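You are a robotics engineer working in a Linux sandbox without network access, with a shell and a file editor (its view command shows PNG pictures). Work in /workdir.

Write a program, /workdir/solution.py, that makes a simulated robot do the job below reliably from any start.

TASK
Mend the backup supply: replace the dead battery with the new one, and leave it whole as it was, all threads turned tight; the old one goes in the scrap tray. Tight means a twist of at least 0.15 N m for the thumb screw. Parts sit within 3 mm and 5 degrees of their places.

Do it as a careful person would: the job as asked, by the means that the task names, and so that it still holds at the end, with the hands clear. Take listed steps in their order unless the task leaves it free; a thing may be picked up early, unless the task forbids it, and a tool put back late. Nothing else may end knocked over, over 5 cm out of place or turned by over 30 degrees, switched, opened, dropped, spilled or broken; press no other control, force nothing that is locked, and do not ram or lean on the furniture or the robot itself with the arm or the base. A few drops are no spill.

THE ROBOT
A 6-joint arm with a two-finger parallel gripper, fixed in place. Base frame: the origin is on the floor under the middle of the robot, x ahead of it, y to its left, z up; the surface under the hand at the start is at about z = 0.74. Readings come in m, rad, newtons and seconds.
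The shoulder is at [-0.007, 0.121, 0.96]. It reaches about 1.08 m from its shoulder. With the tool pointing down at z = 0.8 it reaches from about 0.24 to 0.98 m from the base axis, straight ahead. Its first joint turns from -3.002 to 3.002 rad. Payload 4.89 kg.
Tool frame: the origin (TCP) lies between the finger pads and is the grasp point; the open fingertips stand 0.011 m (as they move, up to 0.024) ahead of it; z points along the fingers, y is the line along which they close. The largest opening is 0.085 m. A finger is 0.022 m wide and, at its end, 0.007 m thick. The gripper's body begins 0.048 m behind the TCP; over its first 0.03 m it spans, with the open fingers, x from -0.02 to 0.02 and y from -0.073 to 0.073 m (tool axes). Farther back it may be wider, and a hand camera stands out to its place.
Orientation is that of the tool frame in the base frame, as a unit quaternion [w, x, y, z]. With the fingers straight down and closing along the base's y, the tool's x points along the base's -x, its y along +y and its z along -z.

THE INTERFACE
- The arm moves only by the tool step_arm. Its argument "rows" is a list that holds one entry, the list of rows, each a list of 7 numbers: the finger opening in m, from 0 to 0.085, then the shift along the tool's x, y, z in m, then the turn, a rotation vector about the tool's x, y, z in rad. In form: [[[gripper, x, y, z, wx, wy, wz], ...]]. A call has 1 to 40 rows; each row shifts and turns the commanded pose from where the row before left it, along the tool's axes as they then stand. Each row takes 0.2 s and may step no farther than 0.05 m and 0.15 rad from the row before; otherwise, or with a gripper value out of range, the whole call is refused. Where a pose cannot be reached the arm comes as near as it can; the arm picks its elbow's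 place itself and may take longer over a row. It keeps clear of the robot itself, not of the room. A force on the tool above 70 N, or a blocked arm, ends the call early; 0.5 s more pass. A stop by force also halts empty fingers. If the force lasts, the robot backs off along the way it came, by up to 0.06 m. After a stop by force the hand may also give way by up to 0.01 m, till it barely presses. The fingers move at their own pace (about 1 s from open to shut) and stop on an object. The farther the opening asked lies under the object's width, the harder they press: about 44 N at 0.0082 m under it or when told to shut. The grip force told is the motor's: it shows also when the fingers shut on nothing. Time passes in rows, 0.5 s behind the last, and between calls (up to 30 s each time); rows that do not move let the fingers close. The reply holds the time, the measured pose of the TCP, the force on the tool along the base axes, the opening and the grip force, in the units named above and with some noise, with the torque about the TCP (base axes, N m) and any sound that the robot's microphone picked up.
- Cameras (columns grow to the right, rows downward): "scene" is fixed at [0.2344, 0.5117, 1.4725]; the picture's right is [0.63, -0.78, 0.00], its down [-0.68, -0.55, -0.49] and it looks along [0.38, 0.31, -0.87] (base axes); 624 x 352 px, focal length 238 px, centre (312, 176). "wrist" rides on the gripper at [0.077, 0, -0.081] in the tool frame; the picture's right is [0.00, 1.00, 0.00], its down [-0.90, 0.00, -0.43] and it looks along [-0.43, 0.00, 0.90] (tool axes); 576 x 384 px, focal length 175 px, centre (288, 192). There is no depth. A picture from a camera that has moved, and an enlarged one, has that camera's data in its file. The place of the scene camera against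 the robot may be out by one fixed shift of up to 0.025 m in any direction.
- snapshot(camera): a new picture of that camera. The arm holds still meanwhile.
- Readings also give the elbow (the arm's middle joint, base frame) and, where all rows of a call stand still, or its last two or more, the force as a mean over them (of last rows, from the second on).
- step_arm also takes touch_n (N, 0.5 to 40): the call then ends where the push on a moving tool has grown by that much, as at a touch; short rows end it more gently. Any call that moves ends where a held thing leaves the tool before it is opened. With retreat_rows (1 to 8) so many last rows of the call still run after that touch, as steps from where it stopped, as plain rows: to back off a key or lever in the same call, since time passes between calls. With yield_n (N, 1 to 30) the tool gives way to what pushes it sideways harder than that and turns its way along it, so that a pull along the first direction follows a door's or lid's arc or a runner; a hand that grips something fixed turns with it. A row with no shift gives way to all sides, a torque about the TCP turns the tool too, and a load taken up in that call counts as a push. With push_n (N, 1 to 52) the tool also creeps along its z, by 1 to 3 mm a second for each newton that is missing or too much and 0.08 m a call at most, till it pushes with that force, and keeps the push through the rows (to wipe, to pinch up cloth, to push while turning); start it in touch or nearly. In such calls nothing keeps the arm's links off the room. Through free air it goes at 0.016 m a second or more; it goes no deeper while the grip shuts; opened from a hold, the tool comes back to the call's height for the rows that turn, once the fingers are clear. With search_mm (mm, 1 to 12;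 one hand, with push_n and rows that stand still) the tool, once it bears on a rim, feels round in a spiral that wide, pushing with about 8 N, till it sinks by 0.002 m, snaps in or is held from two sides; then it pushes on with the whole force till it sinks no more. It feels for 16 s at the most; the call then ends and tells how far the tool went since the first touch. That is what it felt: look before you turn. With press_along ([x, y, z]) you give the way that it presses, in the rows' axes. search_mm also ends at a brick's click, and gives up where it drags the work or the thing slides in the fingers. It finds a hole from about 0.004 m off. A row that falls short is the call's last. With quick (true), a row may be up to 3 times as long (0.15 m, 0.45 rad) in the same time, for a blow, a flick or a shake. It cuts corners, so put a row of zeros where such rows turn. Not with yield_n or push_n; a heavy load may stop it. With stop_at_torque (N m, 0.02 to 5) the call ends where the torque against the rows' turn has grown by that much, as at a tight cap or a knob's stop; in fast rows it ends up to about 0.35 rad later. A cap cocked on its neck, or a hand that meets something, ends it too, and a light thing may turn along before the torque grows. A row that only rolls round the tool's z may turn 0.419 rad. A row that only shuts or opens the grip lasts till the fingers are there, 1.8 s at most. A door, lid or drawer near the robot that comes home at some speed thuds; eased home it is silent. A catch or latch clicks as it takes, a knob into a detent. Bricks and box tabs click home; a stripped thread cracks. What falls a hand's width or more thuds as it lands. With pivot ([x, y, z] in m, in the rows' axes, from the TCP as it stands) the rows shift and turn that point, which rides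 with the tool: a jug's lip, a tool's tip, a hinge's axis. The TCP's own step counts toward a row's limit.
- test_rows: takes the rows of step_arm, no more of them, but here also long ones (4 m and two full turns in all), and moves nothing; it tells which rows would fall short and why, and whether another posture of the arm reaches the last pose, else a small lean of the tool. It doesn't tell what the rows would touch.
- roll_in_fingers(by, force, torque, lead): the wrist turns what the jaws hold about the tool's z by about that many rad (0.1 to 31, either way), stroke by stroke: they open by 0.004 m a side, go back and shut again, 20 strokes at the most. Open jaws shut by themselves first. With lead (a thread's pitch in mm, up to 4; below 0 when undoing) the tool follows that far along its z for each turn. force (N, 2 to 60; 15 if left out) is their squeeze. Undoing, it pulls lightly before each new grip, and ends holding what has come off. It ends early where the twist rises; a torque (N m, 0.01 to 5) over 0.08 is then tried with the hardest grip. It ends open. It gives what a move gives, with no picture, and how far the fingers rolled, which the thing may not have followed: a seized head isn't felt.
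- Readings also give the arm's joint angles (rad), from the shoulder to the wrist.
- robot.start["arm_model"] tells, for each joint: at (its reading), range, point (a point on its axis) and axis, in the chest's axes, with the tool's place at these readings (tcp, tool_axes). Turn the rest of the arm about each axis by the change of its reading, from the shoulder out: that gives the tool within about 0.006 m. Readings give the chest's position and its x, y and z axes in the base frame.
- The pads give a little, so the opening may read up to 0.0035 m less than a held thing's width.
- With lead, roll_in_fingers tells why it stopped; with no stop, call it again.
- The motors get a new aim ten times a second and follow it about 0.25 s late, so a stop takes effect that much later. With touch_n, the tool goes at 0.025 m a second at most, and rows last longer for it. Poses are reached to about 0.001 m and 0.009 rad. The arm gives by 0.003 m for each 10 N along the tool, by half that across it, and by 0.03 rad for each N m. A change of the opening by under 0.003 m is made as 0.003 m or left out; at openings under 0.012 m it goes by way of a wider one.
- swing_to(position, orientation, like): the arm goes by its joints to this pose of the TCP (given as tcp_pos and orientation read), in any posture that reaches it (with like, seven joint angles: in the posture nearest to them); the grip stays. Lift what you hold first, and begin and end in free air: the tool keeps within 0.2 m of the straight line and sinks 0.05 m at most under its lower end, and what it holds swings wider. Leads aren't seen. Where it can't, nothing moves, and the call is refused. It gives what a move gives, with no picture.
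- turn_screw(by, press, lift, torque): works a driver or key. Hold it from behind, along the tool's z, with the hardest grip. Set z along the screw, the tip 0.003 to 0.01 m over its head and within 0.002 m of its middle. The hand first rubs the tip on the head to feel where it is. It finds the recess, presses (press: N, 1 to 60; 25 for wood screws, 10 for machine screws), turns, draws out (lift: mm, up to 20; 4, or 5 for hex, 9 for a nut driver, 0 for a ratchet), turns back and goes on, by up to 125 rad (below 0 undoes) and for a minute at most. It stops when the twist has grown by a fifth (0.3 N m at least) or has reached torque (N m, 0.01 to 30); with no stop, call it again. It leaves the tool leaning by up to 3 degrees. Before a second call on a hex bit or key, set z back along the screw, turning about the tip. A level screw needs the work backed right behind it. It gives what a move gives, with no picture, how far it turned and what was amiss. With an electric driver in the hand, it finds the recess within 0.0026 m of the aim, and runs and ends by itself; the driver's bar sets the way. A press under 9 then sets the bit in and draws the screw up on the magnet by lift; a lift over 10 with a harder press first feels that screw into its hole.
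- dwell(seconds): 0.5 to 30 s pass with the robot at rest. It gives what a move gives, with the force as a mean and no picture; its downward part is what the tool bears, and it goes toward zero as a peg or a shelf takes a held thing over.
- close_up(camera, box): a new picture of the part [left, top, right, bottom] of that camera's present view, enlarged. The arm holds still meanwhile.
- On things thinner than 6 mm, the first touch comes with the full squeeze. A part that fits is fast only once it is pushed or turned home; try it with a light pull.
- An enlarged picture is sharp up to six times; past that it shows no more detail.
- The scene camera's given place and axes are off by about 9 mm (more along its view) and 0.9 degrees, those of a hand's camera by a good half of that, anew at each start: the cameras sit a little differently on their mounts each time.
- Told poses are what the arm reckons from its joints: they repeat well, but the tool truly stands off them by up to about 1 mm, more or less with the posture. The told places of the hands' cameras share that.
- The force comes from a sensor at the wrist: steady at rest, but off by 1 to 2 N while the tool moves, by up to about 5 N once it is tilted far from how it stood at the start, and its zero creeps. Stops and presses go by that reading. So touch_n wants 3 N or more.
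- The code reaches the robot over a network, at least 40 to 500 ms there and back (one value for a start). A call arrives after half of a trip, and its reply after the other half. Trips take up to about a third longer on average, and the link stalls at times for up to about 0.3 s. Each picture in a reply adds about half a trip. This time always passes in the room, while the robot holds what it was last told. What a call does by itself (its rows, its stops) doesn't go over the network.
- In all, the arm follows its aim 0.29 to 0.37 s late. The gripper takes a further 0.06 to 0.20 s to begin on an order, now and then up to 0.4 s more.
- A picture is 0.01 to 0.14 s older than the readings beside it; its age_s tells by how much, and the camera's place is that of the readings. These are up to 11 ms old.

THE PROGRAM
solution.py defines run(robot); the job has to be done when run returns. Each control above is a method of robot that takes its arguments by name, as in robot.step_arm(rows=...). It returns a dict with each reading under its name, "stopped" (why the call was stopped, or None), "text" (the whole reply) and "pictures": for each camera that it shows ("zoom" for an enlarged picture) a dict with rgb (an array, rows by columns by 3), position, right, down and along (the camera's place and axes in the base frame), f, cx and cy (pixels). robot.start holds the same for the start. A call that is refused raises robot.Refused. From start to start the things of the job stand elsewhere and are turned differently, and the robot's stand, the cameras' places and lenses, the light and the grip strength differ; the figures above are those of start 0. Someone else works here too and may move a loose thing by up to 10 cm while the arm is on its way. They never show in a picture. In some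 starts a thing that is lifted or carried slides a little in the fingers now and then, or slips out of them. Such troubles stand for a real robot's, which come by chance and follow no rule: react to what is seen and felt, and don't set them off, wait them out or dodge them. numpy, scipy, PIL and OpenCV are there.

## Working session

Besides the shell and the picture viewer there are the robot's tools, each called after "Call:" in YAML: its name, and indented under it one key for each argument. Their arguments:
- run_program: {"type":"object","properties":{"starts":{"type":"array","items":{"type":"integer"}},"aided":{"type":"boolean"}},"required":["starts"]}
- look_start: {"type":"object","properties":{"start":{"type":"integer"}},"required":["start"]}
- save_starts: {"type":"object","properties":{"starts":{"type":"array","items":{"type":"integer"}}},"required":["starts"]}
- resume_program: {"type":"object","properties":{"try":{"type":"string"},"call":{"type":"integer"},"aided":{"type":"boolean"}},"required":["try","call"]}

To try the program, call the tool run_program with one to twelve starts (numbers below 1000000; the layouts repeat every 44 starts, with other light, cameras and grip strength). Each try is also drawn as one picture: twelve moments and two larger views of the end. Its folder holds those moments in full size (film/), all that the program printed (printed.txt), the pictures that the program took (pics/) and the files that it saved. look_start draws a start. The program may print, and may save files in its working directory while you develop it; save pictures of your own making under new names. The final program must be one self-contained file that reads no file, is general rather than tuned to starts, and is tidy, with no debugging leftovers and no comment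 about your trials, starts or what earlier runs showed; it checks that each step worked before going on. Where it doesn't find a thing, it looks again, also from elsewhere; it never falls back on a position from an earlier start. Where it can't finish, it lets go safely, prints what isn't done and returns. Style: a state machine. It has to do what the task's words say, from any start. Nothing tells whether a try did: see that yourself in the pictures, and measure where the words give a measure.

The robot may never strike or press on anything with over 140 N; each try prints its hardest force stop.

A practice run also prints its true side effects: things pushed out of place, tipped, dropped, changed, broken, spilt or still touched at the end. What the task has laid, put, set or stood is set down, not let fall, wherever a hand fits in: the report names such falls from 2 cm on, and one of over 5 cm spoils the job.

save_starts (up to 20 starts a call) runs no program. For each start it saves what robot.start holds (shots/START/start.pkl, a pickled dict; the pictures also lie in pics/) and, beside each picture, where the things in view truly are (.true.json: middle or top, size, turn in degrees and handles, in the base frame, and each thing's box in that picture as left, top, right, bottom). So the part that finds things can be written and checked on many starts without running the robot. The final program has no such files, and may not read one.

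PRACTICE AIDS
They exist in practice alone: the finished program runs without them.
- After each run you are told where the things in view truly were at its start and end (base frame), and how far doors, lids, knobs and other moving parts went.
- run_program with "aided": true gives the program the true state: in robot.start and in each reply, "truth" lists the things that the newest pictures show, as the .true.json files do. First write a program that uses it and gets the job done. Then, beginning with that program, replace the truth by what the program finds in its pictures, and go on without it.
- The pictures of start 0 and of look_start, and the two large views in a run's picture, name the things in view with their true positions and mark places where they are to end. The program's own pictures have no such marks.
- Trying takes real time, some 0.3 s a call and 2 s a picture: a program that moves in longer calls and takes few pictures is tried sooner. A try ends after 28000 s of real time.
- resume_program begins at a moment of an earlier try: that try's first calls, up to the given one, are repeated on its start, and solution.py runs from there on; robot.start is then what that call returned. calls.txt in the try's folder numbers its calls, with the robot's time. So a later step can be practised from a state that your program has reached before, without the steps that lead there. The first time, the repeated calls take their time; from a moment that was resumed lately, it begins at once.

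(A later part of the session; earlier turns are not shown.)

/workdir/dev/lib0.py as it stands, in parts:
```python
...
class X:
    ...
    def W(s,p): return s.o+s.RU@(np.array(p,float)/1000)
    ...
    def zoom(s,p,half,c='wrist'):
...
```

View /workdir/pics/m.png

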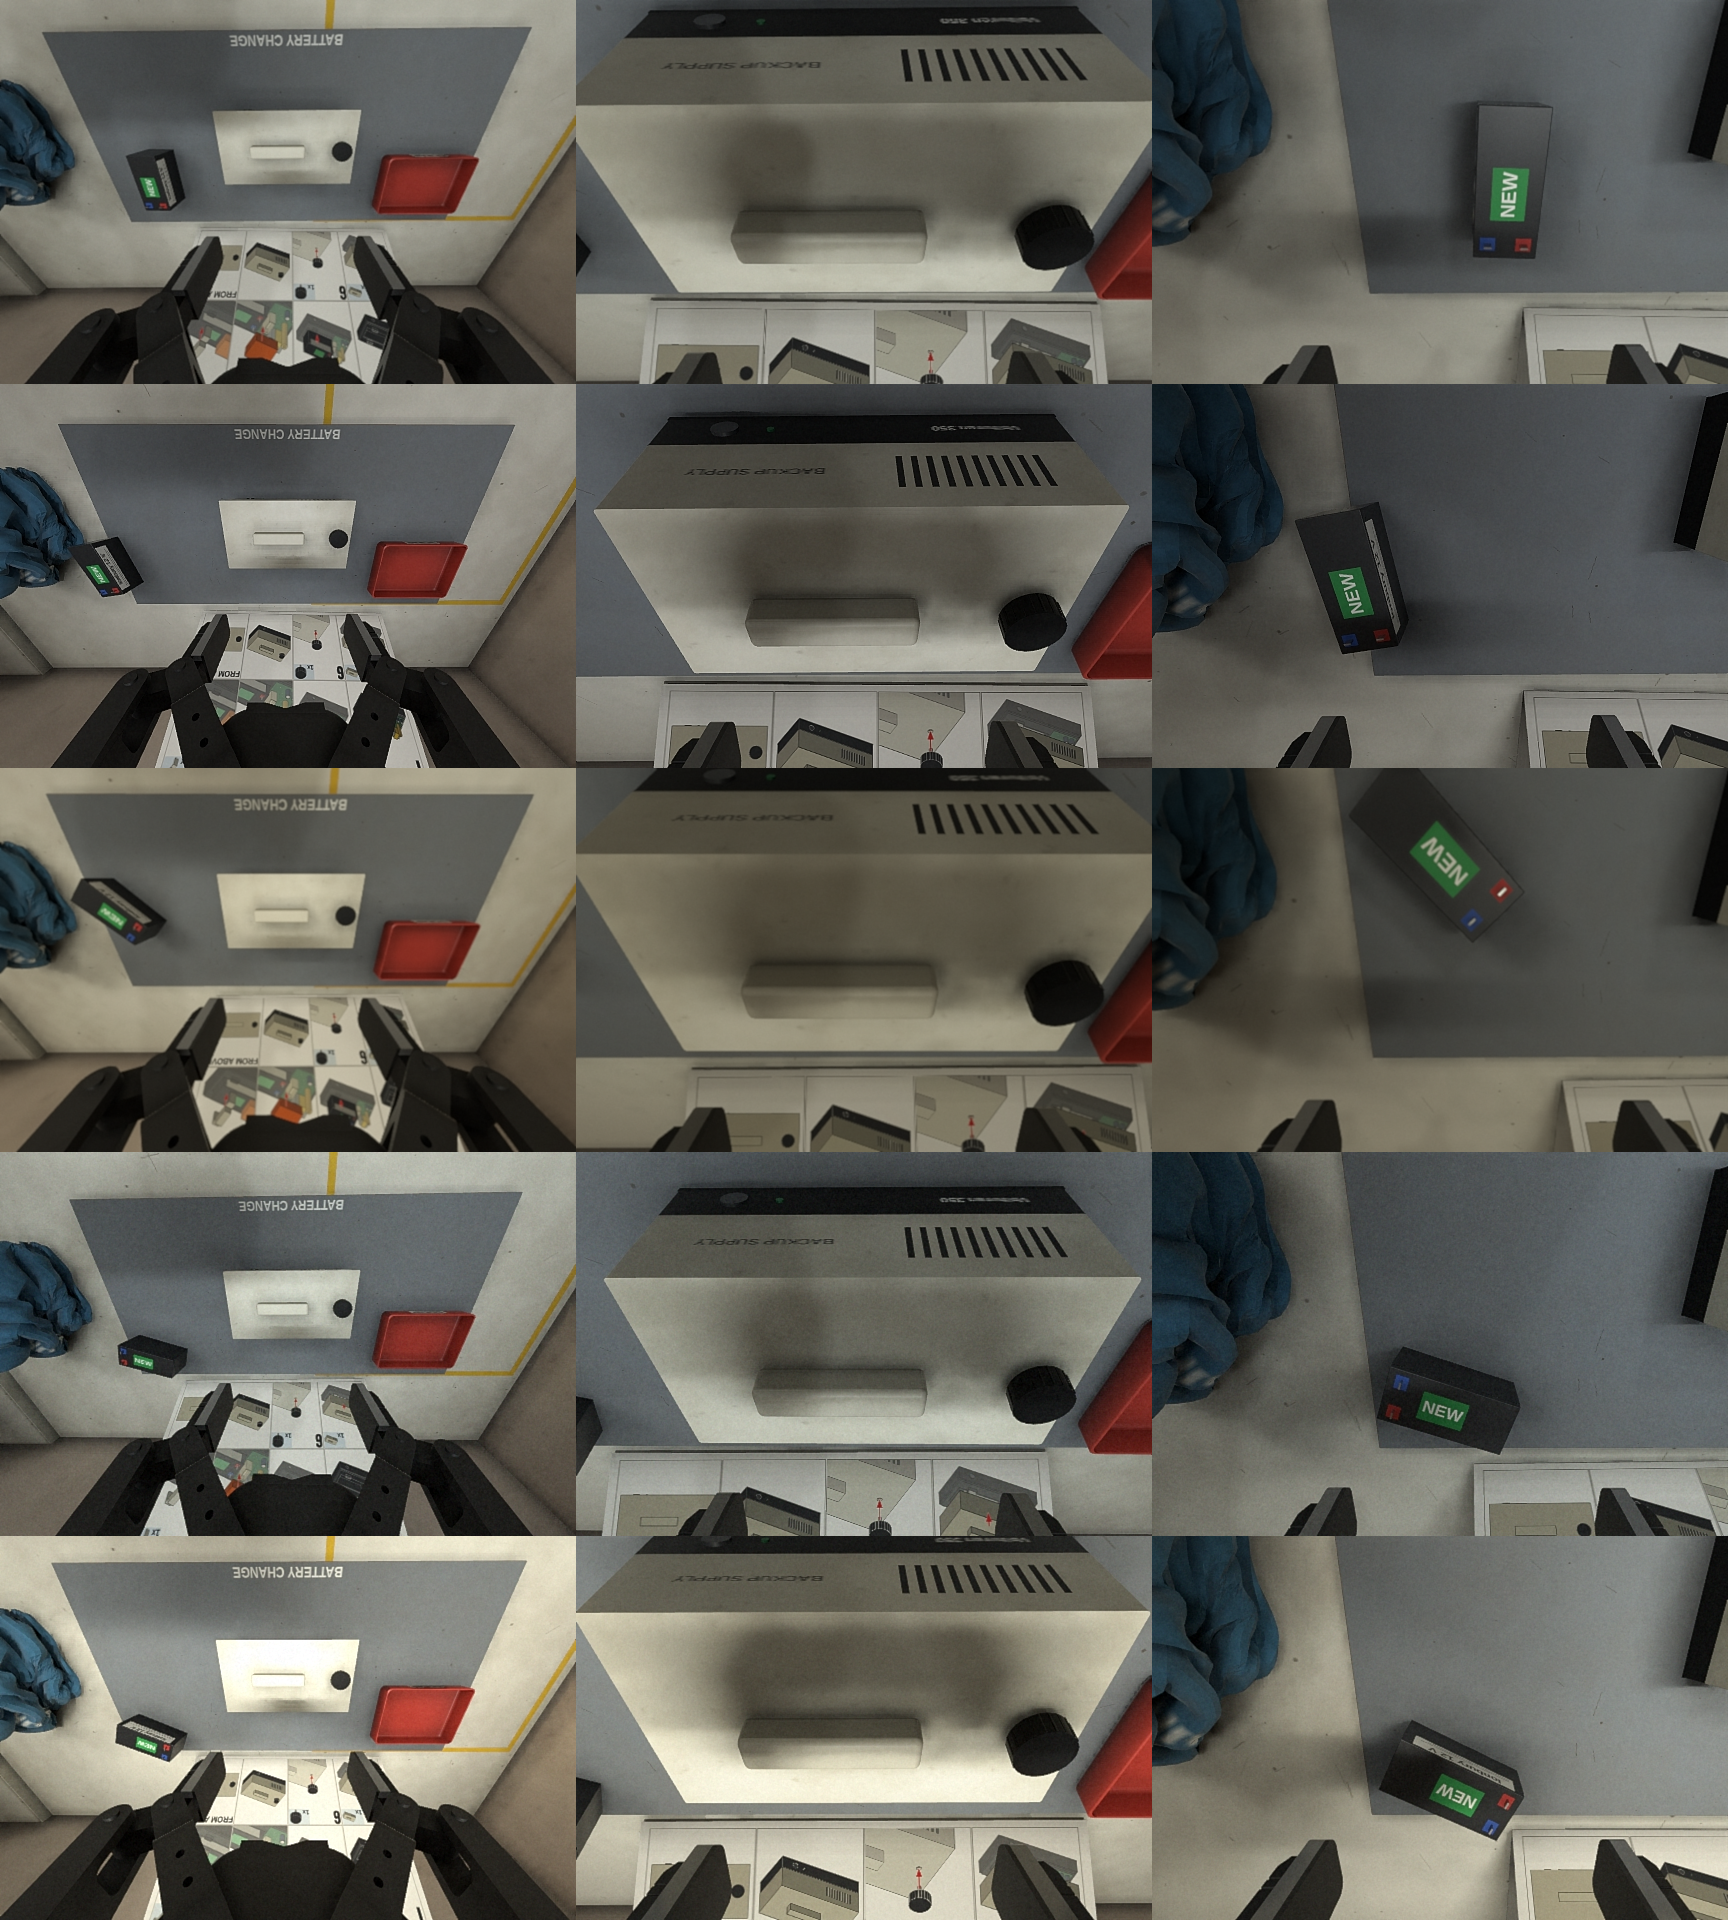

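```bash
cd /workdir; mkdir -p src; cat > src/a_geometry.py <<'E'
"""Change the battery of the backup supply.

The job is a state machine (class Job). Parts are found by fitting their edges and
colours to pictures of the wrist camera, which is first calibrated on the closed unit.
Lengths are in mm, angles in rad, and a pose is a 4 x 4 matrix. The bench frame lies on
the job board under the middle of the unit: x along the unit away from the screw,
y towards the leaflet, z up.
"""
import itertools

import cv2
import numpy as np
from scipy.spatial import ConvexHull
from scipy.spatial.transform import Rotation

DEG = np.pi / 180
X, Y, Z = np.eye(3)


# ---------------------------------------------------------------- geometry

def frame(rotation=None, position=(0, 0, 0)):
    pose = np.eye(4)
    if rotation is not None:
        pose[:3, :3] = rotation
    pose[:3, 3] = position
    return pose


def shift(x=0.0, y=0.0, z=0.0):
    return frame(None, (x, y, z))


def turn(vector):
    return frame(Rotation.from_rotvec(vector).as_matrix())


def turn_about(point, vector):
    return shift(*point) @ turn(vector) @ shift(*-np.asarray(point))


def inverse(pose):
    return frame(pose[:3, :3].T, -pose[:3, :3].T @ pose[:3, 3])


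def moved(pose, points):
    return np.asarray(points, float) @ pose[:3, :3].T + pose[:3, 3]


def length(vectors):
    return np.linalg.norm(vectors, axis=-1)


def unit(vectors):
    return vectors / (length(vectors)[..., None] + 1e-9)


def turn_between(first, second):
    """The rotation vector, in the outer frame, that turns one pose into the other."""
    return Rotation.from_matrix(second[:3, :3] @ first[:3, :3].T).as_rotvec()


def apart(first, second):
    """Distance and angle between two poses."""
    return length(first[:3, 3] - second[:3, 3]), length(turn_between(first, second))


def heading(pose):
    return np.arctan2(pose[1, 0], pose[0, 0])


def slant(vector):
    """Angle of a unit vector from straight up."""
    return np.arccos(np.clip(vector[2], -1, 1))


def aligning(source, target):
    """The shortest turn that takes one unit vector to another."""
    axis = np.cross(source, target)
    if length(axis) < 1e-6:
        axis = np.cross(source, Y if abs(source[1]) < 0.9 else X)
    return unit(axis) * np.arccos(np.clip(source @ target, -1, 1))


def ramp(values, low, high):
    return np.clip((values - low) / (high - low), 0, 1)


# ---------------------------------------------------------------- shapes

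class Solid:
    """A convex upright prism; the outline runs anticlockwise."""

    def __init__(self, outline, bottom, top, colour=None, rounding=0.0):
        self.outline = np.array(outline, float)
        self.bottom, self.top, self.colour, self.rounding = bottom, top, colour, rounding
        sides = np.roll(self.outline, -1, 0) - self.outline
        self.sides = unit(np.c_[sides[:, 1], -sides[:, 0], np.zeros(len(sides))])
        self.normals = np.vstack([self.sides, -Z, Z])
        self.offsets = np.r_[(self.sides[:, :2] * self.outline).sum(1), -bottom, top]
        self.corners = np.array([[*xy, z] for z in (bottom, top) for xy in self.outline])

    def edges(self):
        """Each edge as: ends, the two faces' normals, rounding, whether it is a crease."""
        count = len(self.outline)
        sharp = self.rounding < 0.8
        low, high = self.corners[:count], self.corners[count:]
        for i, side in enumerate(self.sides):
            j = (i + 1) % count
            yield low[i], low[j], side, -Z, self.rounding, sharp
            yield high[i], high[j], side, Z, self.rounding, sharp
            yield low[j], high[j], side, self.sides[j], self.rounding, sharp and count == 4

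    def faces(self):
        """Each face as its corners and its normal."""
        count = len(self.outline)
        for i, side in enumerate(self.sides):
            j = (i + 1) % count
            if i % max(1, count // 4) == 0:
                yield self.corners[[i, j, j + count, i + count]], side
        yield self.corners[:count:max(1, count // 4)], -Z
        yield self.corners[count::max(1, count // 4)], Z

    def distance(self, points):
        """How far points lie outside; below zero inside."""
        return (points @ self.normals.T - self.offsets).max(-1)

    def hides(self, eye, points):
        """Whether the solid stands between the eye and each point."""
        gaps = self.offsets - 0.15 - 0.45 * self.rounding - self.normals @ eye
        rates = (points - eye) @ self.normals.T
        crossings = gaps / np.where(np.abs(rates) < 1e-9, 1e-9, rates)
        enters = np.where(rates <= -1e-9, crossings, 0).max(1)
        leaves = np.where(rates > -1e-9, crossings, 1).min(1)
        return np.maximum(enters, 0) < np.minimum(leaves, 1)


def box(x, y, z, colour=None, rounding=0.0):
    """A box; x and y are ranges, or whole widths about zero."""
    (x0, x1), (y0, y1) = ((-v / 2, v / 2) if np.isscalar(v) else v for v in (x, y))
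    return Solid([(x0, y0), (x1, y0), (x1, y1), (x0, y1)], *z, colour, rounding)


def cylinder(centre, radius, z, colour=None):
    angles = np.arange(20) * 18 * DEG
    return Solid(np.c_[np.cos(angles), np.sin(angles)] * radius + centre, *z, colour)


class Print:
    """A rectangle printed on a face; the coordinate that is no range names the face."""

    def __init__(self, x, y, z, outward, colour=None):
        spans = [(v,) if np.isscalar(v) else v for v in (x, y, z)]
        self.corners = np.array(list(itertools.product(*spans)), float)[[0, 1, 3, 2]]
        self.outward, self.colour = outward, colour

    def edges(self):
        for start, end in zip(self.corners, np.roll(self.corners, -1, 0)):
            yield start, end, self.outward, self.outward, 0.0, True

    def faces(self):
        yield self.corners, self.outward

    def covers(self, point):
        return np.all((point > self.corners.min(0) - 1) & (point < self.corners.max(0) + 1))


class Shape:
    """A rigid thing made of solids and prints, sampled along its edges and on its faces."""

    def __init__(self, solids, prints=(), spacing=3.0):
        self.solids = list(solids)
        self.corners = np.vstack([solid.corners for solid in self.solids])
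        self.radius = length(self.corners).max()
        self._sample_edges([*self.solids, *prints], spacing)
        self._sample_faces(prints)

    def _buried(self, point, owner):
        return any(s is not owner and s.distance(point) < 0 for s in self.solids)

    def _sample_edges(self, pieces, spacing):
        rows = []
        for piece in pieces:
            for start, end, first, second, rounding, crease in piece.edges():
                count = max(1, int(length(end - start) / spacing + 0.37))
                for share in (np.arange(count) + 0.5) / count:
                    point = start + share * (end - start)
                    beyond = [self._buried(point + 0.2 * step, piece)
                              for step in (first - second, second - first, first + second)]
                    flush = any(beyond[:2]) and not beyond[2]
                    if isinstance(piece, Print) or not (flush or all(beyond)):
                        rows.append((point - rounding * (first + second), unit(end - start),
                                     first, second, rounding, crease))
        (self.points, self.tangents, self.first, self.second, self.rounding,
         self.crease) = map(np.array, zip(*rows))

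    def _sample_faces(self, prints):
        self.spots, self.spot_normals, self.spot_colours = [], [], []
        for piece in (p for p in (*self.solids, *prints) if p.colour):
            printed = isinstance(piece, Print)
            for corners, normal in piece.faces():
                middle = corners.mean(0)
                for point in middle + (corners - middle) * (0.7 if printed else 0.6):
                    if printed or not (self._buried(point + 0.2 * normal, piece)
                                       or any(p.covers(point) for p in prints)):
                        self.spots.append(point)
                        self.spot_normals.append(normal)
                        self.spot_colours.append(COLOURS.index(piece.colour))
        self.spots = np.reshape(self.spots, (-1, 3))
        self.spot_normals = np.reshape(self.spot_normals, (-1, 3))
        self.spot_colours = np.array(self.spot_colours, int)

    def distance(self, points):
        return np.min([solid.distance(points) for solid in self.solids], 0)

    def hides(self, eye, points):
        return np.any([solid.hides(eye, points) for solid in self.solids], 0)

    def outline_from(self, eye):
        """Indices and places of the edge samples that show from an eye in the own frame."""
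        rays = eye - self.points
        first, second = (rays * self.first).sum(1) > 0, (rays * self.second).sum(1) > 0
        index = np.flatnonzero(np.where(self.crease, first | second, first ^ second))
        outward = unit(np.cross(self.tangents[index], rays[index]))
        outward *= np.sign((outward * (self.first + self.second)[index]).sum(1))[:, None]
        points = self.points[index] + self.rounding[index, None] * outward
        shown = ~self.hides(eye, points)
        return index[shown], points[shown]

    def spots_from(self, eye):
        facing = (unit(eye - self.spots) * self.spot_normals).sum(1) > 0.2
        return np.flatnonzero(facing & ~self.hides(eye, self.spots))


COLOURS = ("orange", "red", "green", "blue", "light", "dark")
E
cat > dev/v0.py <<'E'
# first vision core, used to measure the parts
exec(open('/workdir/src/a_geometry.py').read())
import json,glob,pickle
from PIL import Image
np.set_printoptions(precision=2,suppress=True,linewidth=200)
class View:
    def __init__(s,p):
        s.rgb=np.asarray(p['rgb'],np.uint8); s.f=p['f']; s.c=np.array([p['cx'],p['cy']])-0.5
        R=np.c_[p['right'],p['down'],p['along']]
        s.told=frame(Rotation.from_matrix(R).as_matrix(),np.array(p['position'])*1000)
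        s.sm=cv2.GaussianBlur(s.rgb.astype(np.float32),(0,0),1.0)
    def proj(s,P): return P[...,:2]/P[...,2:]*s.f+s.c
    def match(s,uv,n,reach):
        d=np.arange(-int(reach)-2,int(reach)+3,dtype=np.float32); t=np.c_[-n[:,1],n[:,0]]
        prof=0
        for k in (-2,0,2):
            q=((uv+k*t)[:,None]+d[None,:,None]*n[:,None]).astype(np.float32)
            prof=prof+cv2.remap(s.sm,q[...,0],q[...,1],cv2.INTER_LINEAR,borderMode=cv2.BORDER_REPLICATE)/3
        g=length(prof[:,2:]-prof[:,:-2])/2
        a,b,c=g[:,:-2],g[:,1:-1],g[:,2:]
        off=d[2:-2]+np.clip(0.5*(a-c)/np.minimum(a-2*b+c,-1e-6),-.5,.5)
        st=np.where((b>=a)&(b>c)&(b>1.5),b/(b+8),0)
        k=(st*np.exp(-(off/reach)**2)).argmax(1); i=np.arange(len(k))
        return off[i,k],st[i,k]
def loadpic(fn):
    p=json.load(open(fn[:-4]+'.json')); p['rgb']=np.array(Image.open(fn).convert('RGB')); v=View(p); v.name=fn; return v
def six(v): return shift(*v[:3])@turn(np.array(v[3:])*DEG)
def solve(params,free,scene,views,reaches=(30,20,12,8,5,3,2,2),prior=None,draw=None):
    """scene(params,view)-> (camera pose,[(shape,pose,fit?)])"""
    P=dict(params)
    for reach in reaches:
        J=[];r=[];W=[];dr=[]
        for v in views:
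            cam,obs=scene(P,v); alts=[scene({**P,k:P[k]+1e-3},v) for k in free]
            im=cv2.resize(v.rgb,None,fx=1,fy=1)
            for oi,(sh,T,use) in enumerate(obs):
                if not use: continue
                M=inverse(cam)@T; eye=inverse(M)[:3,3]; idx,pts=sh.outline_from(eye)
                ok=np.ones(len(idx),bool)
                for s2,T2,_ in obs:
                    if s2 is not sh: ok&=~s2.hides(moved(inverse(T2),cam[:3,3]),moved(inverse(T2)@T,pts))
                C=moved(M,pts); uv=v.proj(C); h,w=v.rgb.shape[:2]
                ok&=(C[:,2]>10)&(uv[:,0]>3)&(uv[:,1]>3)&(uv[:,0]<w-4)&(uv[:,1]<h-4)
                idx,pts,uv=idx[ok],pts[ok],uv[ok]
                if not len(idx): continue
                t=unit(v.proj(moved(M,pts+sh.tangents[idx]*.1))-uv); n=np.c_[-t[:,1],t[:,0]]
                off,st=v.match(uv,n,reach)
                cols=[]
                for cam2,obs2 in alts:
                    s2,T2,_=obs2[oi]; d=s2.points[idx]-sh.points[idx] if len(s2.points)==len(sh.points) else 0
                    cols.append(((v.proj(moved(inverse(cam2)@T2,pts+d))-uv)*n).sum(1)/1e-3)
                J.append(np.array(cols).T.reshape(len(idx),-1));r.append(off);W.append(st)
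                for u,o,s_,nn in zip(uv,off,st,n):
                    cv2.circle(im,tuple(np.round(u*16).astype(int)),16,(0,255,0) if abs(o)<1 and s_>0 else (255,0,255),-1,cv2.LINE_AA,4)
            dr.append(im)
        J=np.vstack(J);r=np.concatenate(r);W=np.concatenate(W);x=np.zeros(len(free))
        for it in range(6):
            w=W/(1+((r-J@x)/(reach/4))**2)
            H=J.T@(J*w[:,None])+np.eye(len(free))*0.3
            x=np.linalg.solve(H,J.T@(w*r)) if len(free) else x
        for k,d in zip(free,x): P[k]+=d
    e=r-J@x
    print('inl %.2f rms %.2f'%(np.mean((abs(e)<1)&(W>0)),np.sqrt(np.average(e**2,weights=w))),{k:round(float(P[k]),2) for k in free})
    if draw:
        dr=[cv2.resize(d,(576,384)) for d in dr]
        while len(dr)%3: dr.append(dr[0]*0)
        Image.fromarray(np.vstack([np.hstack(dr[i:i+3]) for i in range(0,len(dr),3)])).save(draw)
    return P
def readlog(fn):
    f=open(fn,'rb');out=[]
    while 1:
        try: n,k,r=pickle.load(f)
        except Exception: return out
        for p in r['pictures'].values(): p['rgb']=cv2.imdecode(p['rgb'],1)
        out.append((n,k,r))
E
cat > dev/m1.py <<'E'
exec(open('/workdir/dev/v0.py').read())
from functools import lru_cache
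@lru_cache(999)
def cover(L,W,top,bot,hx,hl,ht,sx,sr,st):
    return Shape([box(L,W,(bot,top)),box((hx-hl/2,hx+hl/2),16,(top-3,ht),rounding=2),cylinder((sx,0),sr,(top,st)),box(180,96,(0,31))],spacing=4)
board=Shape([box(680,(-150,170),(-12,0))],spacing=15)
def scene(P,v):
    U=shift(P['x'],P['y'],P['z'])@turn(Z*P['a']*DEG)
    return v.told@six([P['c%d'%i] for i in range(6)]),[(cover(*[P[k] for k in 'L W top bot hx hl ht sx sr st'.split()]),U,1),(board,U,1)]
for s in (0,1,3,7,9,10):
    log=readlog(f'runs/011_start{s}/log.pkl'); views=[];ms=[]
    for n,k,r in log:
        if 'tcp_pos' in r: q=r['orientation'];tool=frame(Rotation.from_quat(q[1:]+q[:1]).as_matrix(),np.array(r['tcp_pos'])*1000)
        if n in('snapshot','close_up'):
            views.append(View(list(r['pictures'].values())[0])); ms.append(inverse(tool)@views[-1].told)
    c=[t for t in log[0][2]['truth'] if t['name']=='supply cover'][0]['centre']
    print(s,c,np.mean(ms,0)[:3,3],np.std(ms,0)[:3,3],np.mean(ms,0)[:3,2]*100)
    P=dict(x=c[0]*1000,y=c[1]*1000,z=752,a=-45,L=180,W=96,top=82,bot=32,hx=10,hl=70,ht=97,sx=-70,sr=12,st=96,**{'c%d'%i:0 for i in range(6)})
    cs=['c%d'%i for i in range(6)]
    P=solve(P,cs,scene,views[:8])
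    P=solve(P,cs+['x','y','z','a'],scene,views[:8],(5,3,2,2))
    P=solve(P,cs+['x','y','z','a','W','top','bot','hx','hl','ht','sx','sr','st'],scene,views[:8],(5,3,2,2),draw='pics/m.png' if s==0 else None)
    if s==0: pickle.dump(P,open('dev/cal0.pkl','wb'))
E
time python3 dev/m1.py
```

```text
0 [0.424, 0.601, 0.816] [ 76.75   0.41 -82.24] [0.38 0.58 0.23] [-43.1    0.05  90.23]
inl 0.72 rms 0.45 {'c0': -2.78, 'c1': -2.7, 'c2': 3.09, 'c3': -0.01, 'c4': -0.32, 'c5': 0.12}
inl 0.82 rms 0.35 {'c0': -2.6, 'c1': -2.71, 'c2': 3.65, 'c3': 0.01, 'c4': -0.15, 'c5': 0.02, 'x': 423.46, 'y': 601.74, 'z': 751.69, 'a': -44.85}
inl 0.85 rms 0.32 {'c0': -2.55, 'c1': -2.61, 'c2': 3.85, 'c3': 0.08, 'c4': -0.18, 'c5': 0.11, 'x': 423.48, 'y': 601.76, 'z': 750.82, 'a': -44.94, 'W': 96.23, 'top': 82.58, 'bot': 33.28, 'hx': 10.76, 'hl': 71.75, 'ht': 97.56, 'sx': -69.98, 'sr': 12.03, 'st': 97.24}
1 [0.495, 0.672, 0.816] [ 76.92   0.52 -82.29] [0.32 0.35 0.18] [-43.04  -0.05  90.26]
inl 0.72 rms 0.42 {'c0': -0.62, 'c1': -4.74, 'c2': 4.57, 'c3': 0.13, 'c4': -0.02, 'c5': 0.33}
inl 0.82 rms 0.35 {'c0': -0.58, 'c1': -4.52, 'c2': 4.0, 'c3': 0.19, 'c4': 0.07, 'c5': 0.03, 'x': 494.77, 'y': 671.71, 'z': 752.56, 'a': -44.67}
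inl 0.86 rms 0.31 {'c0': -0.31, 'c1': -4.7, 'c2': 3.98, 'c3': 0.17, 'c4': -0.01, 'c5': 0.08, 'x': 494.79, 'y': 671.68, 'z': 751.56, 'a': -44.74, 'W': 96.22, 'top': 82.85, 'bot': 33.24, 'hx': 10.6, 'hl': 72.0, 'ht': 98.21, 'sx': -70.04, 'sr': 12.11, 'st': 97.4}
3 [0.566, 0.53, 0.816] [ 76.33  -0.14 -82.39] [0.73 0.43 0.29] [-42.87  -0.02  90.34]
inl 0.75 rms 0.46 {'c0': 1.33, 'c1': -4.91, 'c2': -13.13, 'c3': 0.13, 'c4': -0.12, 'c5': 0.14}
inl 0.78 rms 0.42 {'c0': 1.17, 'c1': -4.01, 'c2': -13.51, 'c3': 0.24, 'c4': -0.09, 'c5': 0.24, 'x': 565.89, 'y': 530.24, 'z': 752.97, 'a': -45.08}
inl 0.80 rms 0.40 {'c0': 1.2, 'c1': -4.16, 'c2': -13.75, 'c3': 0.2, 'c4': -0.1, 'c5': 0.22, 'x': 565.95, 'y': 530.18, 'z': 753.4, 'a': -45.06, 'W': 96.23, 'top': 81.51, 'bot': 31.56, 'hx': 10.33, 'hl': 71.93, 'ht': 96.45, 'sx': -70.27, 'sr': 12.14, 'st': 95.98}
7 [0.601, 0.566, 0.816] [ 77.44  -0.32 -82.38] [0.4  0.32 0.13] [-42.98   0.01  90.29]
inl 0.65 rms 0.44 {'c0': -3.78, 'c1': 1.16, 'c2': 5.35, 'c3': 0.43, 'c4': 0.15, 'c5': 0.05}
inl 0.78 rms 0.37 {'c0': -3.17, 'c1': 0.03, 'c2': 4.77, 'c3': 0.46, 'c4': 0.27, 'c5': -0.38, 'x': 599.6, 'y': 565.37, 'z': 751.97, 'a': -44.53}
inl 0.83 rms 0.29 {'c0': -3.0, 'c1': -0.12, 'c2': 4.8, 'c3': 0.44, 'c4': 0.19, 'c5': -0.17, 'x': 599.56, 'y': 565.39, 'z': 750.63, 'a': -44.76, 'W': 96.19, 'top': 83.19, 'bot': 33.85, 'hx': 10.63, 'hl': 71.71, 'ht': 96.69, 'sx': -69.81, 'sr': 12.07, 'st': 97.74}
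9 [0.459, 0.566, 0.816] [ 76.38   0.38 -82.41] [0.5  0.55 0.2 ] [-43.08  -0.04  90.24]
inl 0.62 rms 0.53 {'c0': 0.56, 'c1': -3.1, 'c2': -12.6, 'c3': 1.25, 'c4': -0.95, 'c5': 0.02}
inl 0.78 rms 0.41 {'c0': -1.0, 'c1': -2.28, 'c2': -11.58, 'c3': 1.14, 'c4': -0.57, 'c5': -0.16, 'x': 459.61, 'y': 567.48, 'z': 752.3, 'a': -44.69}
inl 0.82 rms 0.39 {'c0': -1.05, 'c1': -2.26, 'c2': -11.84, 'c3': 1.13, 'c4': -0.54, 'c5': -0.28, 'x': 459.67, 'y': 567.43, 'z': 752.65, 'a': -44.56, 'W': 96.14, 'top': 81.72, 'bot': 31.46, 'hx': 10.45, 'hl': 71.98, 'ht': 95.23, 'sx': -70.11, 'sr': 12.06, 'st': 96.41}
10 [0.566, 0.53, 0.816] [ 76.57   0.66 -82.54] [0.6  0.43 0.25] [-43.09  -0.06  90.24]
inl 0.62 rms 0.50 {'c0': 2.1, 'c1': 6.03, 'c2': -3.69, 'c3': -0.07, 'c4': -0.34, 'c5': -0.03}
inl 0.81 rms 0.36 {'c0': 1.45, 'c1': 5.9, 'c2': -4.03, 'c3': -0.07, 'c4': -0.12, 'c5': 0.07, 'x': 564.76, 'y': 530.86, 'z': 752.25, 'a': -45.04}
inl 0.82 rms 0.32 {'c0': 1.56, 'c1': 5.88, 'c2': -4.13, 'c3': -0.06, 'c4': -0.16, 'c5': 0.08, 'x': 564.78, 'y': 530.82, 'z': 751.49, 'a': -45.05, 'W': 96.22, 'top': 82.69, 'bot': 32.8, 'hx': 10.62, 'hl': 71.42, 'ht': 97.58, 'sx': -70.08, 'sr': 12.11, 'st': 97.15}
real	0m19.819s
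user	0m20.690s
sys	0m0.236s
```

View /workdir/pics/m.png

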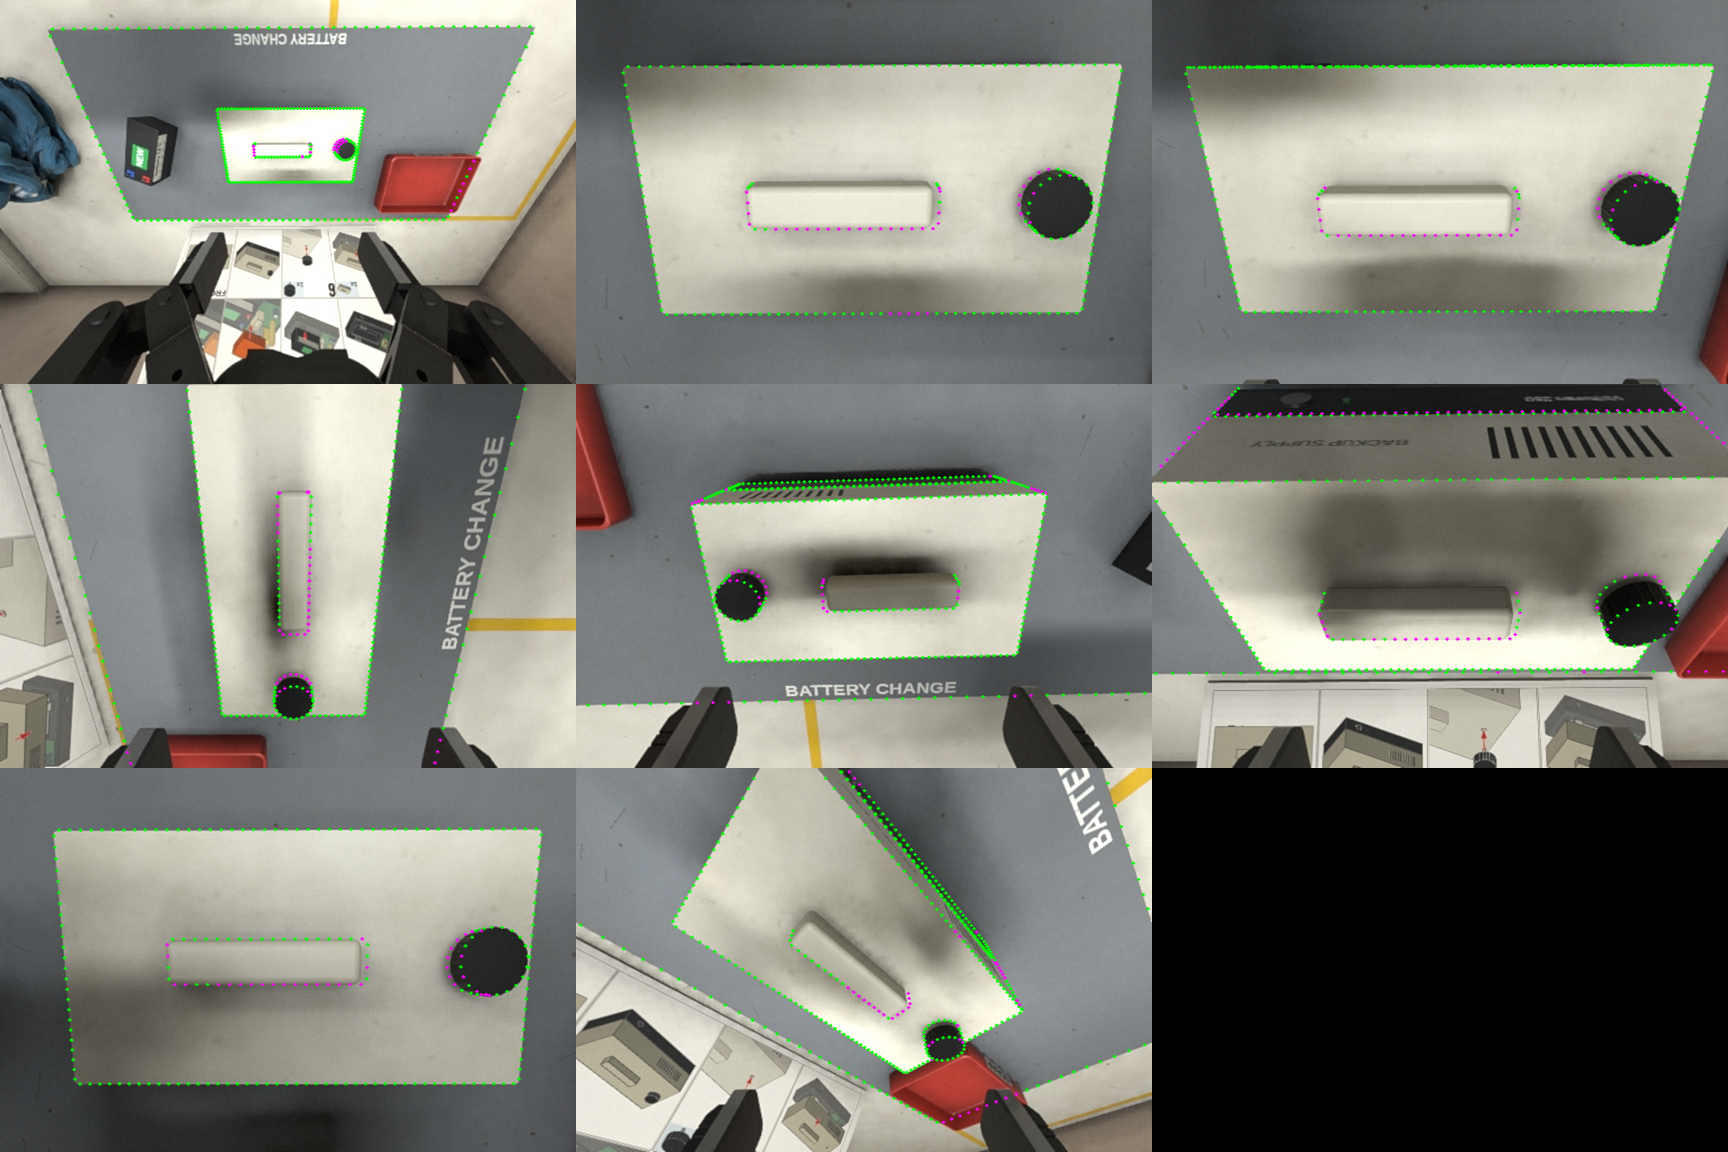

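```bash
cd /workdir; cat > dev/m2.py <<'E'
exec(open('/workdir/dev/m1.py').read().split('for s in (0,1')[0])
log=readlog('runs/011_start0/log.pkl'); views=[View(list(r['pictures'].values())[0]) for n,k,r in log if n in('snapshot','close_up')]
P=pickle.load(open('dev/cal0.pkl','rb')); cs=['c%d'%i for i in range(6)]
P.update(top=82,bot=32,W=96,hx=12,hl=70,ht=96,z=751.5,st=96)
P=solve(P,cs+['x','y','z','a','hx','hl','ht'],scene,views,(5,3,2,2))
pickle.dump(P,open('dev/cal0b.pkl','wb'))
U=shift(P['x'],P['y'],P['z'])@turn(Z*P['a']*DEG); C=six([P[k] for k in cs])
fs={}
for r in range(5,11):
    for f in sorted(glob.glob(f'runs/{r:03d}_start0/pics/*zoom.png')): fs.setdefault(f.split('/')[-1][:3],f)
print(list(fs))
def bp(k,z,*px):
    v=loadpic(fs[k]); T=inverse(U)@v.told@C
    o=[]
    for p in px:
        d=T[:3,:3]@np.r_[(np.array(p)-v.c)/v.f,1]; o.append((T[:3,3]+d*(z-T[2,3])/d[2])[:2].round(1).tolist())
    print(k,z,o)
z6=[f.split('/')[-1][:3] for f in sorted(glob.glob('runs/006_start0/pics/*zoom.png'))[-7:]]
z8=[f.split('/')[-1][:3] for f in sorted(glob.glob('runs/008_start0/pics/*zoom.png'))[-6:]]
z9=[f.split('/')[-1][:3] for f in sorted(glob.glob('runs/009_start0/pics/*zoom.png'))[-11:]]
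print(z6,z8,z9)
print('label');bp(z9[3],57,(261,168),(339,168),(263,269),(334,269),(246,302),(278,324),(320,302),(351,324))
print('link marks');bp(z6[6],72,(235,159),(247,183),(342,170),(370,172),(356,158),(356,182))
print('pcb');bp(z8[3],36,(373,89),(530,89),(361,282)); print('deck');bp(z8[3],36,(56,76),(535,76),(91,291));print('bay');bp(z8[3],36,(88,135),(358,135),(105,245),(352,245))
print('clamp sockets');bp(z8[4],44,(190,12),(295,12),(190,58),(296,58),(208,310),(297,347))
print('link socket');bp(z8[2],57,(330,117),(402,117),(329,273),(396,273))
print('post');bp(z8[3],78,(516,240),(501,240),(532,240));print('caps');bp(z8[3],50,(473,125),(514,125),(459,125))
print('trafo');bp(z8[3],60,(437,255),(520,255),(428,304),(504,304));bp(z8[3],66,(460,252),(497,252),(452,311),(487,311))
print('clamp grip');bp(z6[0],71,(119,168),(168,168),(130,263),(175,263));bp(z6[0],62,(121,122),(170,122),(141,283),(183,283))
E
python3 dev/m2.py
```

```text
inl 0.83 rms 0.36 {'c0': -2.32, 'c1': -2.85, 'c2': 3.67, 'c3': -0.02, 'c4': -0.24, 'c5': 0.09, 'x': 423.44, 'y': 601.74, 'z': 751.63, 'a': -44.95, 'hx': 12.04, 'hl': 69.24, 'ht': 96.9}
['030', '036', '048', '050', '062', '064', '066', '070', '077', '084', '086', '088', '091', '098', '100', '107', '110', '112', '132', '135', '137', '139', '142', '146', '151', '156', '160', '163', '167', '169', '171', '185', '187', '205', '209', '213', '216', '219']
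['062', '064', '066', '070', '077', '084', '086'] ['107', '110', '112', '132', '135', '137'] ['142', '146', '151', '156', '160', '163', '167', '169', '171', '185', '187']
label
156 57 [[41.5, 11.0], [41.4, -11.5], [7.0, 11.3], [6.9, -11.0], [-5.7, 17.1], [-14.6, 6.8], [-5.7, -6.9], [-14.6, -17.3]]
link marks
086 72 [[-7.8, 13.8], [-13.3, 11.5], [-10.4, -8.4], [-10.9, -14.2], [-7.7, -11.2], [-13.2, -11.4]]
pcb
132 36 [[-27.2, -40.0], [-83.7, -40.0], [-27.4, 40.6]]
deck
132 36 [[86.9, -44.7], [-84.6, -44.5], [88.3, 45.4]]
bay
132 36 [[78.7, -23.1], [-22.7, -23.0], [79.0, 23.3], [-22.7, 23.1]]
clamp sockets
135 44 [[62.3, -33.6], [41.5, -33.4], [62.9, -25.8], [41.4, -25.6], [62.2, 24.8], [41.4, 33.7]]
link socket
112 57 [[-29.0, -14.6], [-42.5, -14.5], [-29.4, 14.6], [-43.1, 14.6]]
post
132 78 [[-70.4, 0.0], [-65.6, 0.0], [-75.5, 0.0]]
caps
132 50 [[-60.5, -30.4], [-74.6, -30.4], [-55.6, -30.4]]
trafo
132 60 [[-50.9, 15.0], [-81.1, 14.9], [-49.9, 36.1], [-78.8, 36.0]]
132 66 [[-57.1, 10.6], [-70.0, 10.6], [-57.4, 35.3], [-70.3, 35.2]]
clamp grip
062 71 [[59.6, -18.5], [43.2, -18.4], [60.7, 18.2], [44.2, 18.2]]
062 62 [[59.7, -31.7], [43.0, -31.7], [60.7, 32.4], [44.2, 32.4]]
```

```bash
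cd /workdir; cat > dev/m3.py <<'E'
exec(open('/workdir/dev/v0.py').read())
from functools import lru_cache
P0=pickle.load(open('dev/cal0b.pkl','rb')); cs=['c%d'%i for i in range(6)]
U=shift(P0['x'],P0['y'],P0['z'])@turn(Z*P0['a']*DEG); C=six([P0[k] for k in cs])
fs={}
for r in range(3,11):
    for f in sorted(glob.glob(f'runs/{r:03d}_start0/pics/*.png')): fs.setdefault(f.split('/')[-1][:3],f)
def go(build,P,keys,fixed=(),draw=None,reaches=(8,5,3,2,2)):
    b=lru_cache(999)(build)
    return solve(P,[k for k in P if k not in fixed],lambda P,v:(v.told@C,[(b(**{k:x for k,x in P.items() if k not in 'xya'}),U@shift(P['x'],P['y'])@turn(Z*DEG*P['a']),1)]),[loadpic(fs[k]) for k in keys.split()],reaches,draw=draw)
go(lambda L,W,b,t,r,mx,my,ml,mw,pw,mz:Shape([box(L,W,(b,t),rounding=r)],[Print((mx-ml,mx+ml),(my+1.3-mw,my+1.3+mw),t+mz,Z),Print((mx-ml,mx+ml),(-my-pw,-my+pw),t+mz,Z),Print((mx-pw,mx+pw),(-my-ml,-my+ml),t+mz,Z)],2),
   dict(x=-24,y=0,a=0,L=46,W=38,b=57.5,t=72,r=1.5,mx=13.5,my=11.3,ml=2.8,mw=1.1,pw=.45,mz=.1),'062 066 086 088 077',fixed=('mz',),draw='pics/a.png')
go(lambda W,L,t,b,gl,gt,r,lt:Shape([box(W,L,(57.5,t)),box(W,(-L/2,-L/2+lt),(b,58)),box(W,(L/2-lt,L/2),(b,58)),box(W,gl,(t-.1,gt),rounding=r)],spacing=2),
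   dict(x=52,y=0,a=0,W=16,L=64,t=62,b=44,gl=37,gt=72,r=1.5,lt=4),'062 064 070',fixed=('lt',),draw='pics/b.png')
def bat(L,W,t,lx,ll,lw,tx,ty,tl,tw,tt):
    return Shape([box(L,W,(36,t),rounding=.5)]+[box((tx-.6,tx+.6),(s*ty-2.4,s*ty+2.4),(t,tt)) for s in (1,-1)],[Print((lx-ll,lx+ll),(-lw,lw),t+.1,Z)]+[Print((tx-tl,tx+tl),(s*ty-tw,s*ty+tw),t+.1,Z) for s in (1,-1)],2)
B=dict(x=28,y=0,a=0,L=97,W=43,t=57,lx=-4,ll=17,lw=11,tx=-38,ty=12,tl=4.5,tw=5,tt=63.5)
go(bat,B,'062 064 110 112 091',draw='pics/c.png');go(bat,B,'156 185',fixed=('tt',))
def un(d,dl,dw,p0,p1,pw,pz,sx,sl,sw,st,px,pr,pt):
    return Shape([box(180,96,(0,32)),box(dl,dw,(32,d)),box((sx-sl,sx+sl),sw,(d,st)),cylinder((px,0),pr,(d,pt))],[Print((p0,p1),(-pw,pw),pz,Z)],3)
go(un,dict(x=0,y=0,a=0,d=36,dl=173,dw=89,p0=-84,p1=-27,pw=40,pz=36.5,sx=-36,sl=6.8,sw=29,st=57,px=-70,pr=5,pt=78),'062 110 112 132 135 137',draw='pics/d.png')
go(lambda r,b,t:Shape([cylinder((0,0),r,(b,t))],spacing=3),dict(x=-70,y=0,a=0,r=12,b=84,t=96),'003 007 009',fixed=('a',))
E
python3 dev/m3.py; python3 - <<'E'
from PIL import Image
import numpy as np
a=np.vstack([np.array(Image.open(f'/workdir/pics/{k}.png'))[s] for k,s in (('a',slice(0,384)),('b',slice(0,384)),('d',slice(384,768)))])
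Image.fromarray(a).save('/workdir/pics/m.png')
E
```

```text
inl 0.69 rms 0.55 {'x': -23.92, 'y': -0.25, 'a': -0.21, 'L': 46.34, 'W': 38.46, 'b': 57.43, 't': 73.89, 'r': 1.44, 'mx': 13.96, 'my': 10.63, 'ml': 2.89, 'mw': -0.0, 'pw': 0.6}
inl 0.77 rms 0.36 {'x': 51.92, 'y': -0.02, 'a': -0.1, 'W': 16.23, 'L': 64.27, 't': 62.68, 'b': 42.26, 'gl': 36.3, 'gt': 73.44, 'r': 1.89}
inl 0.64 rms 0.42 {'x': 27.87, 'y': -0.32, 'a': 0.0, 'L': 96.67, 'W': 42.6, 't': 58.17, 'lx': -3.93, 'll': 17.0, 'lw': 11.04, 'tx': -37.91, 'ty': 11.99, 'tl': 4.57, 'tw': 5.12, 'tt': 64.9}
inl 0.71 rms 0.32 {'x': 28.08, 'y': 0.0, 'a': -0.24, 'L': 98.42, 'W': 42.09, 't': 56.03, 'lx': -4.32, 'll': 17.27, 'lw': 11.21, 'tx': -38.76, 'ty': 12.1, 'tl': 4.68, 'tw': 5.22}
inl 0.72 rms 0.44 {'x': 0.22, 'y': 0.13, 'a': -0.0, 'd': 37.24, 'dl': 173.06, 'dw': 89.51, 'p0': -83.52, 'p1': -27.12, 'pw': 40.12, 'pz': 36.86, 'sx': -36.25, 'sl': 6.63, 'sw': 28.94, 'st': 57.71, 'px': -70.34, 'pr': 5.51, 'pt': 78.09}
inl 0.84 rms 0.35 {'x': -70.07, 'y': 0.15, 'r': 12.11, 'b': 85.35, 't': 96.44}
```

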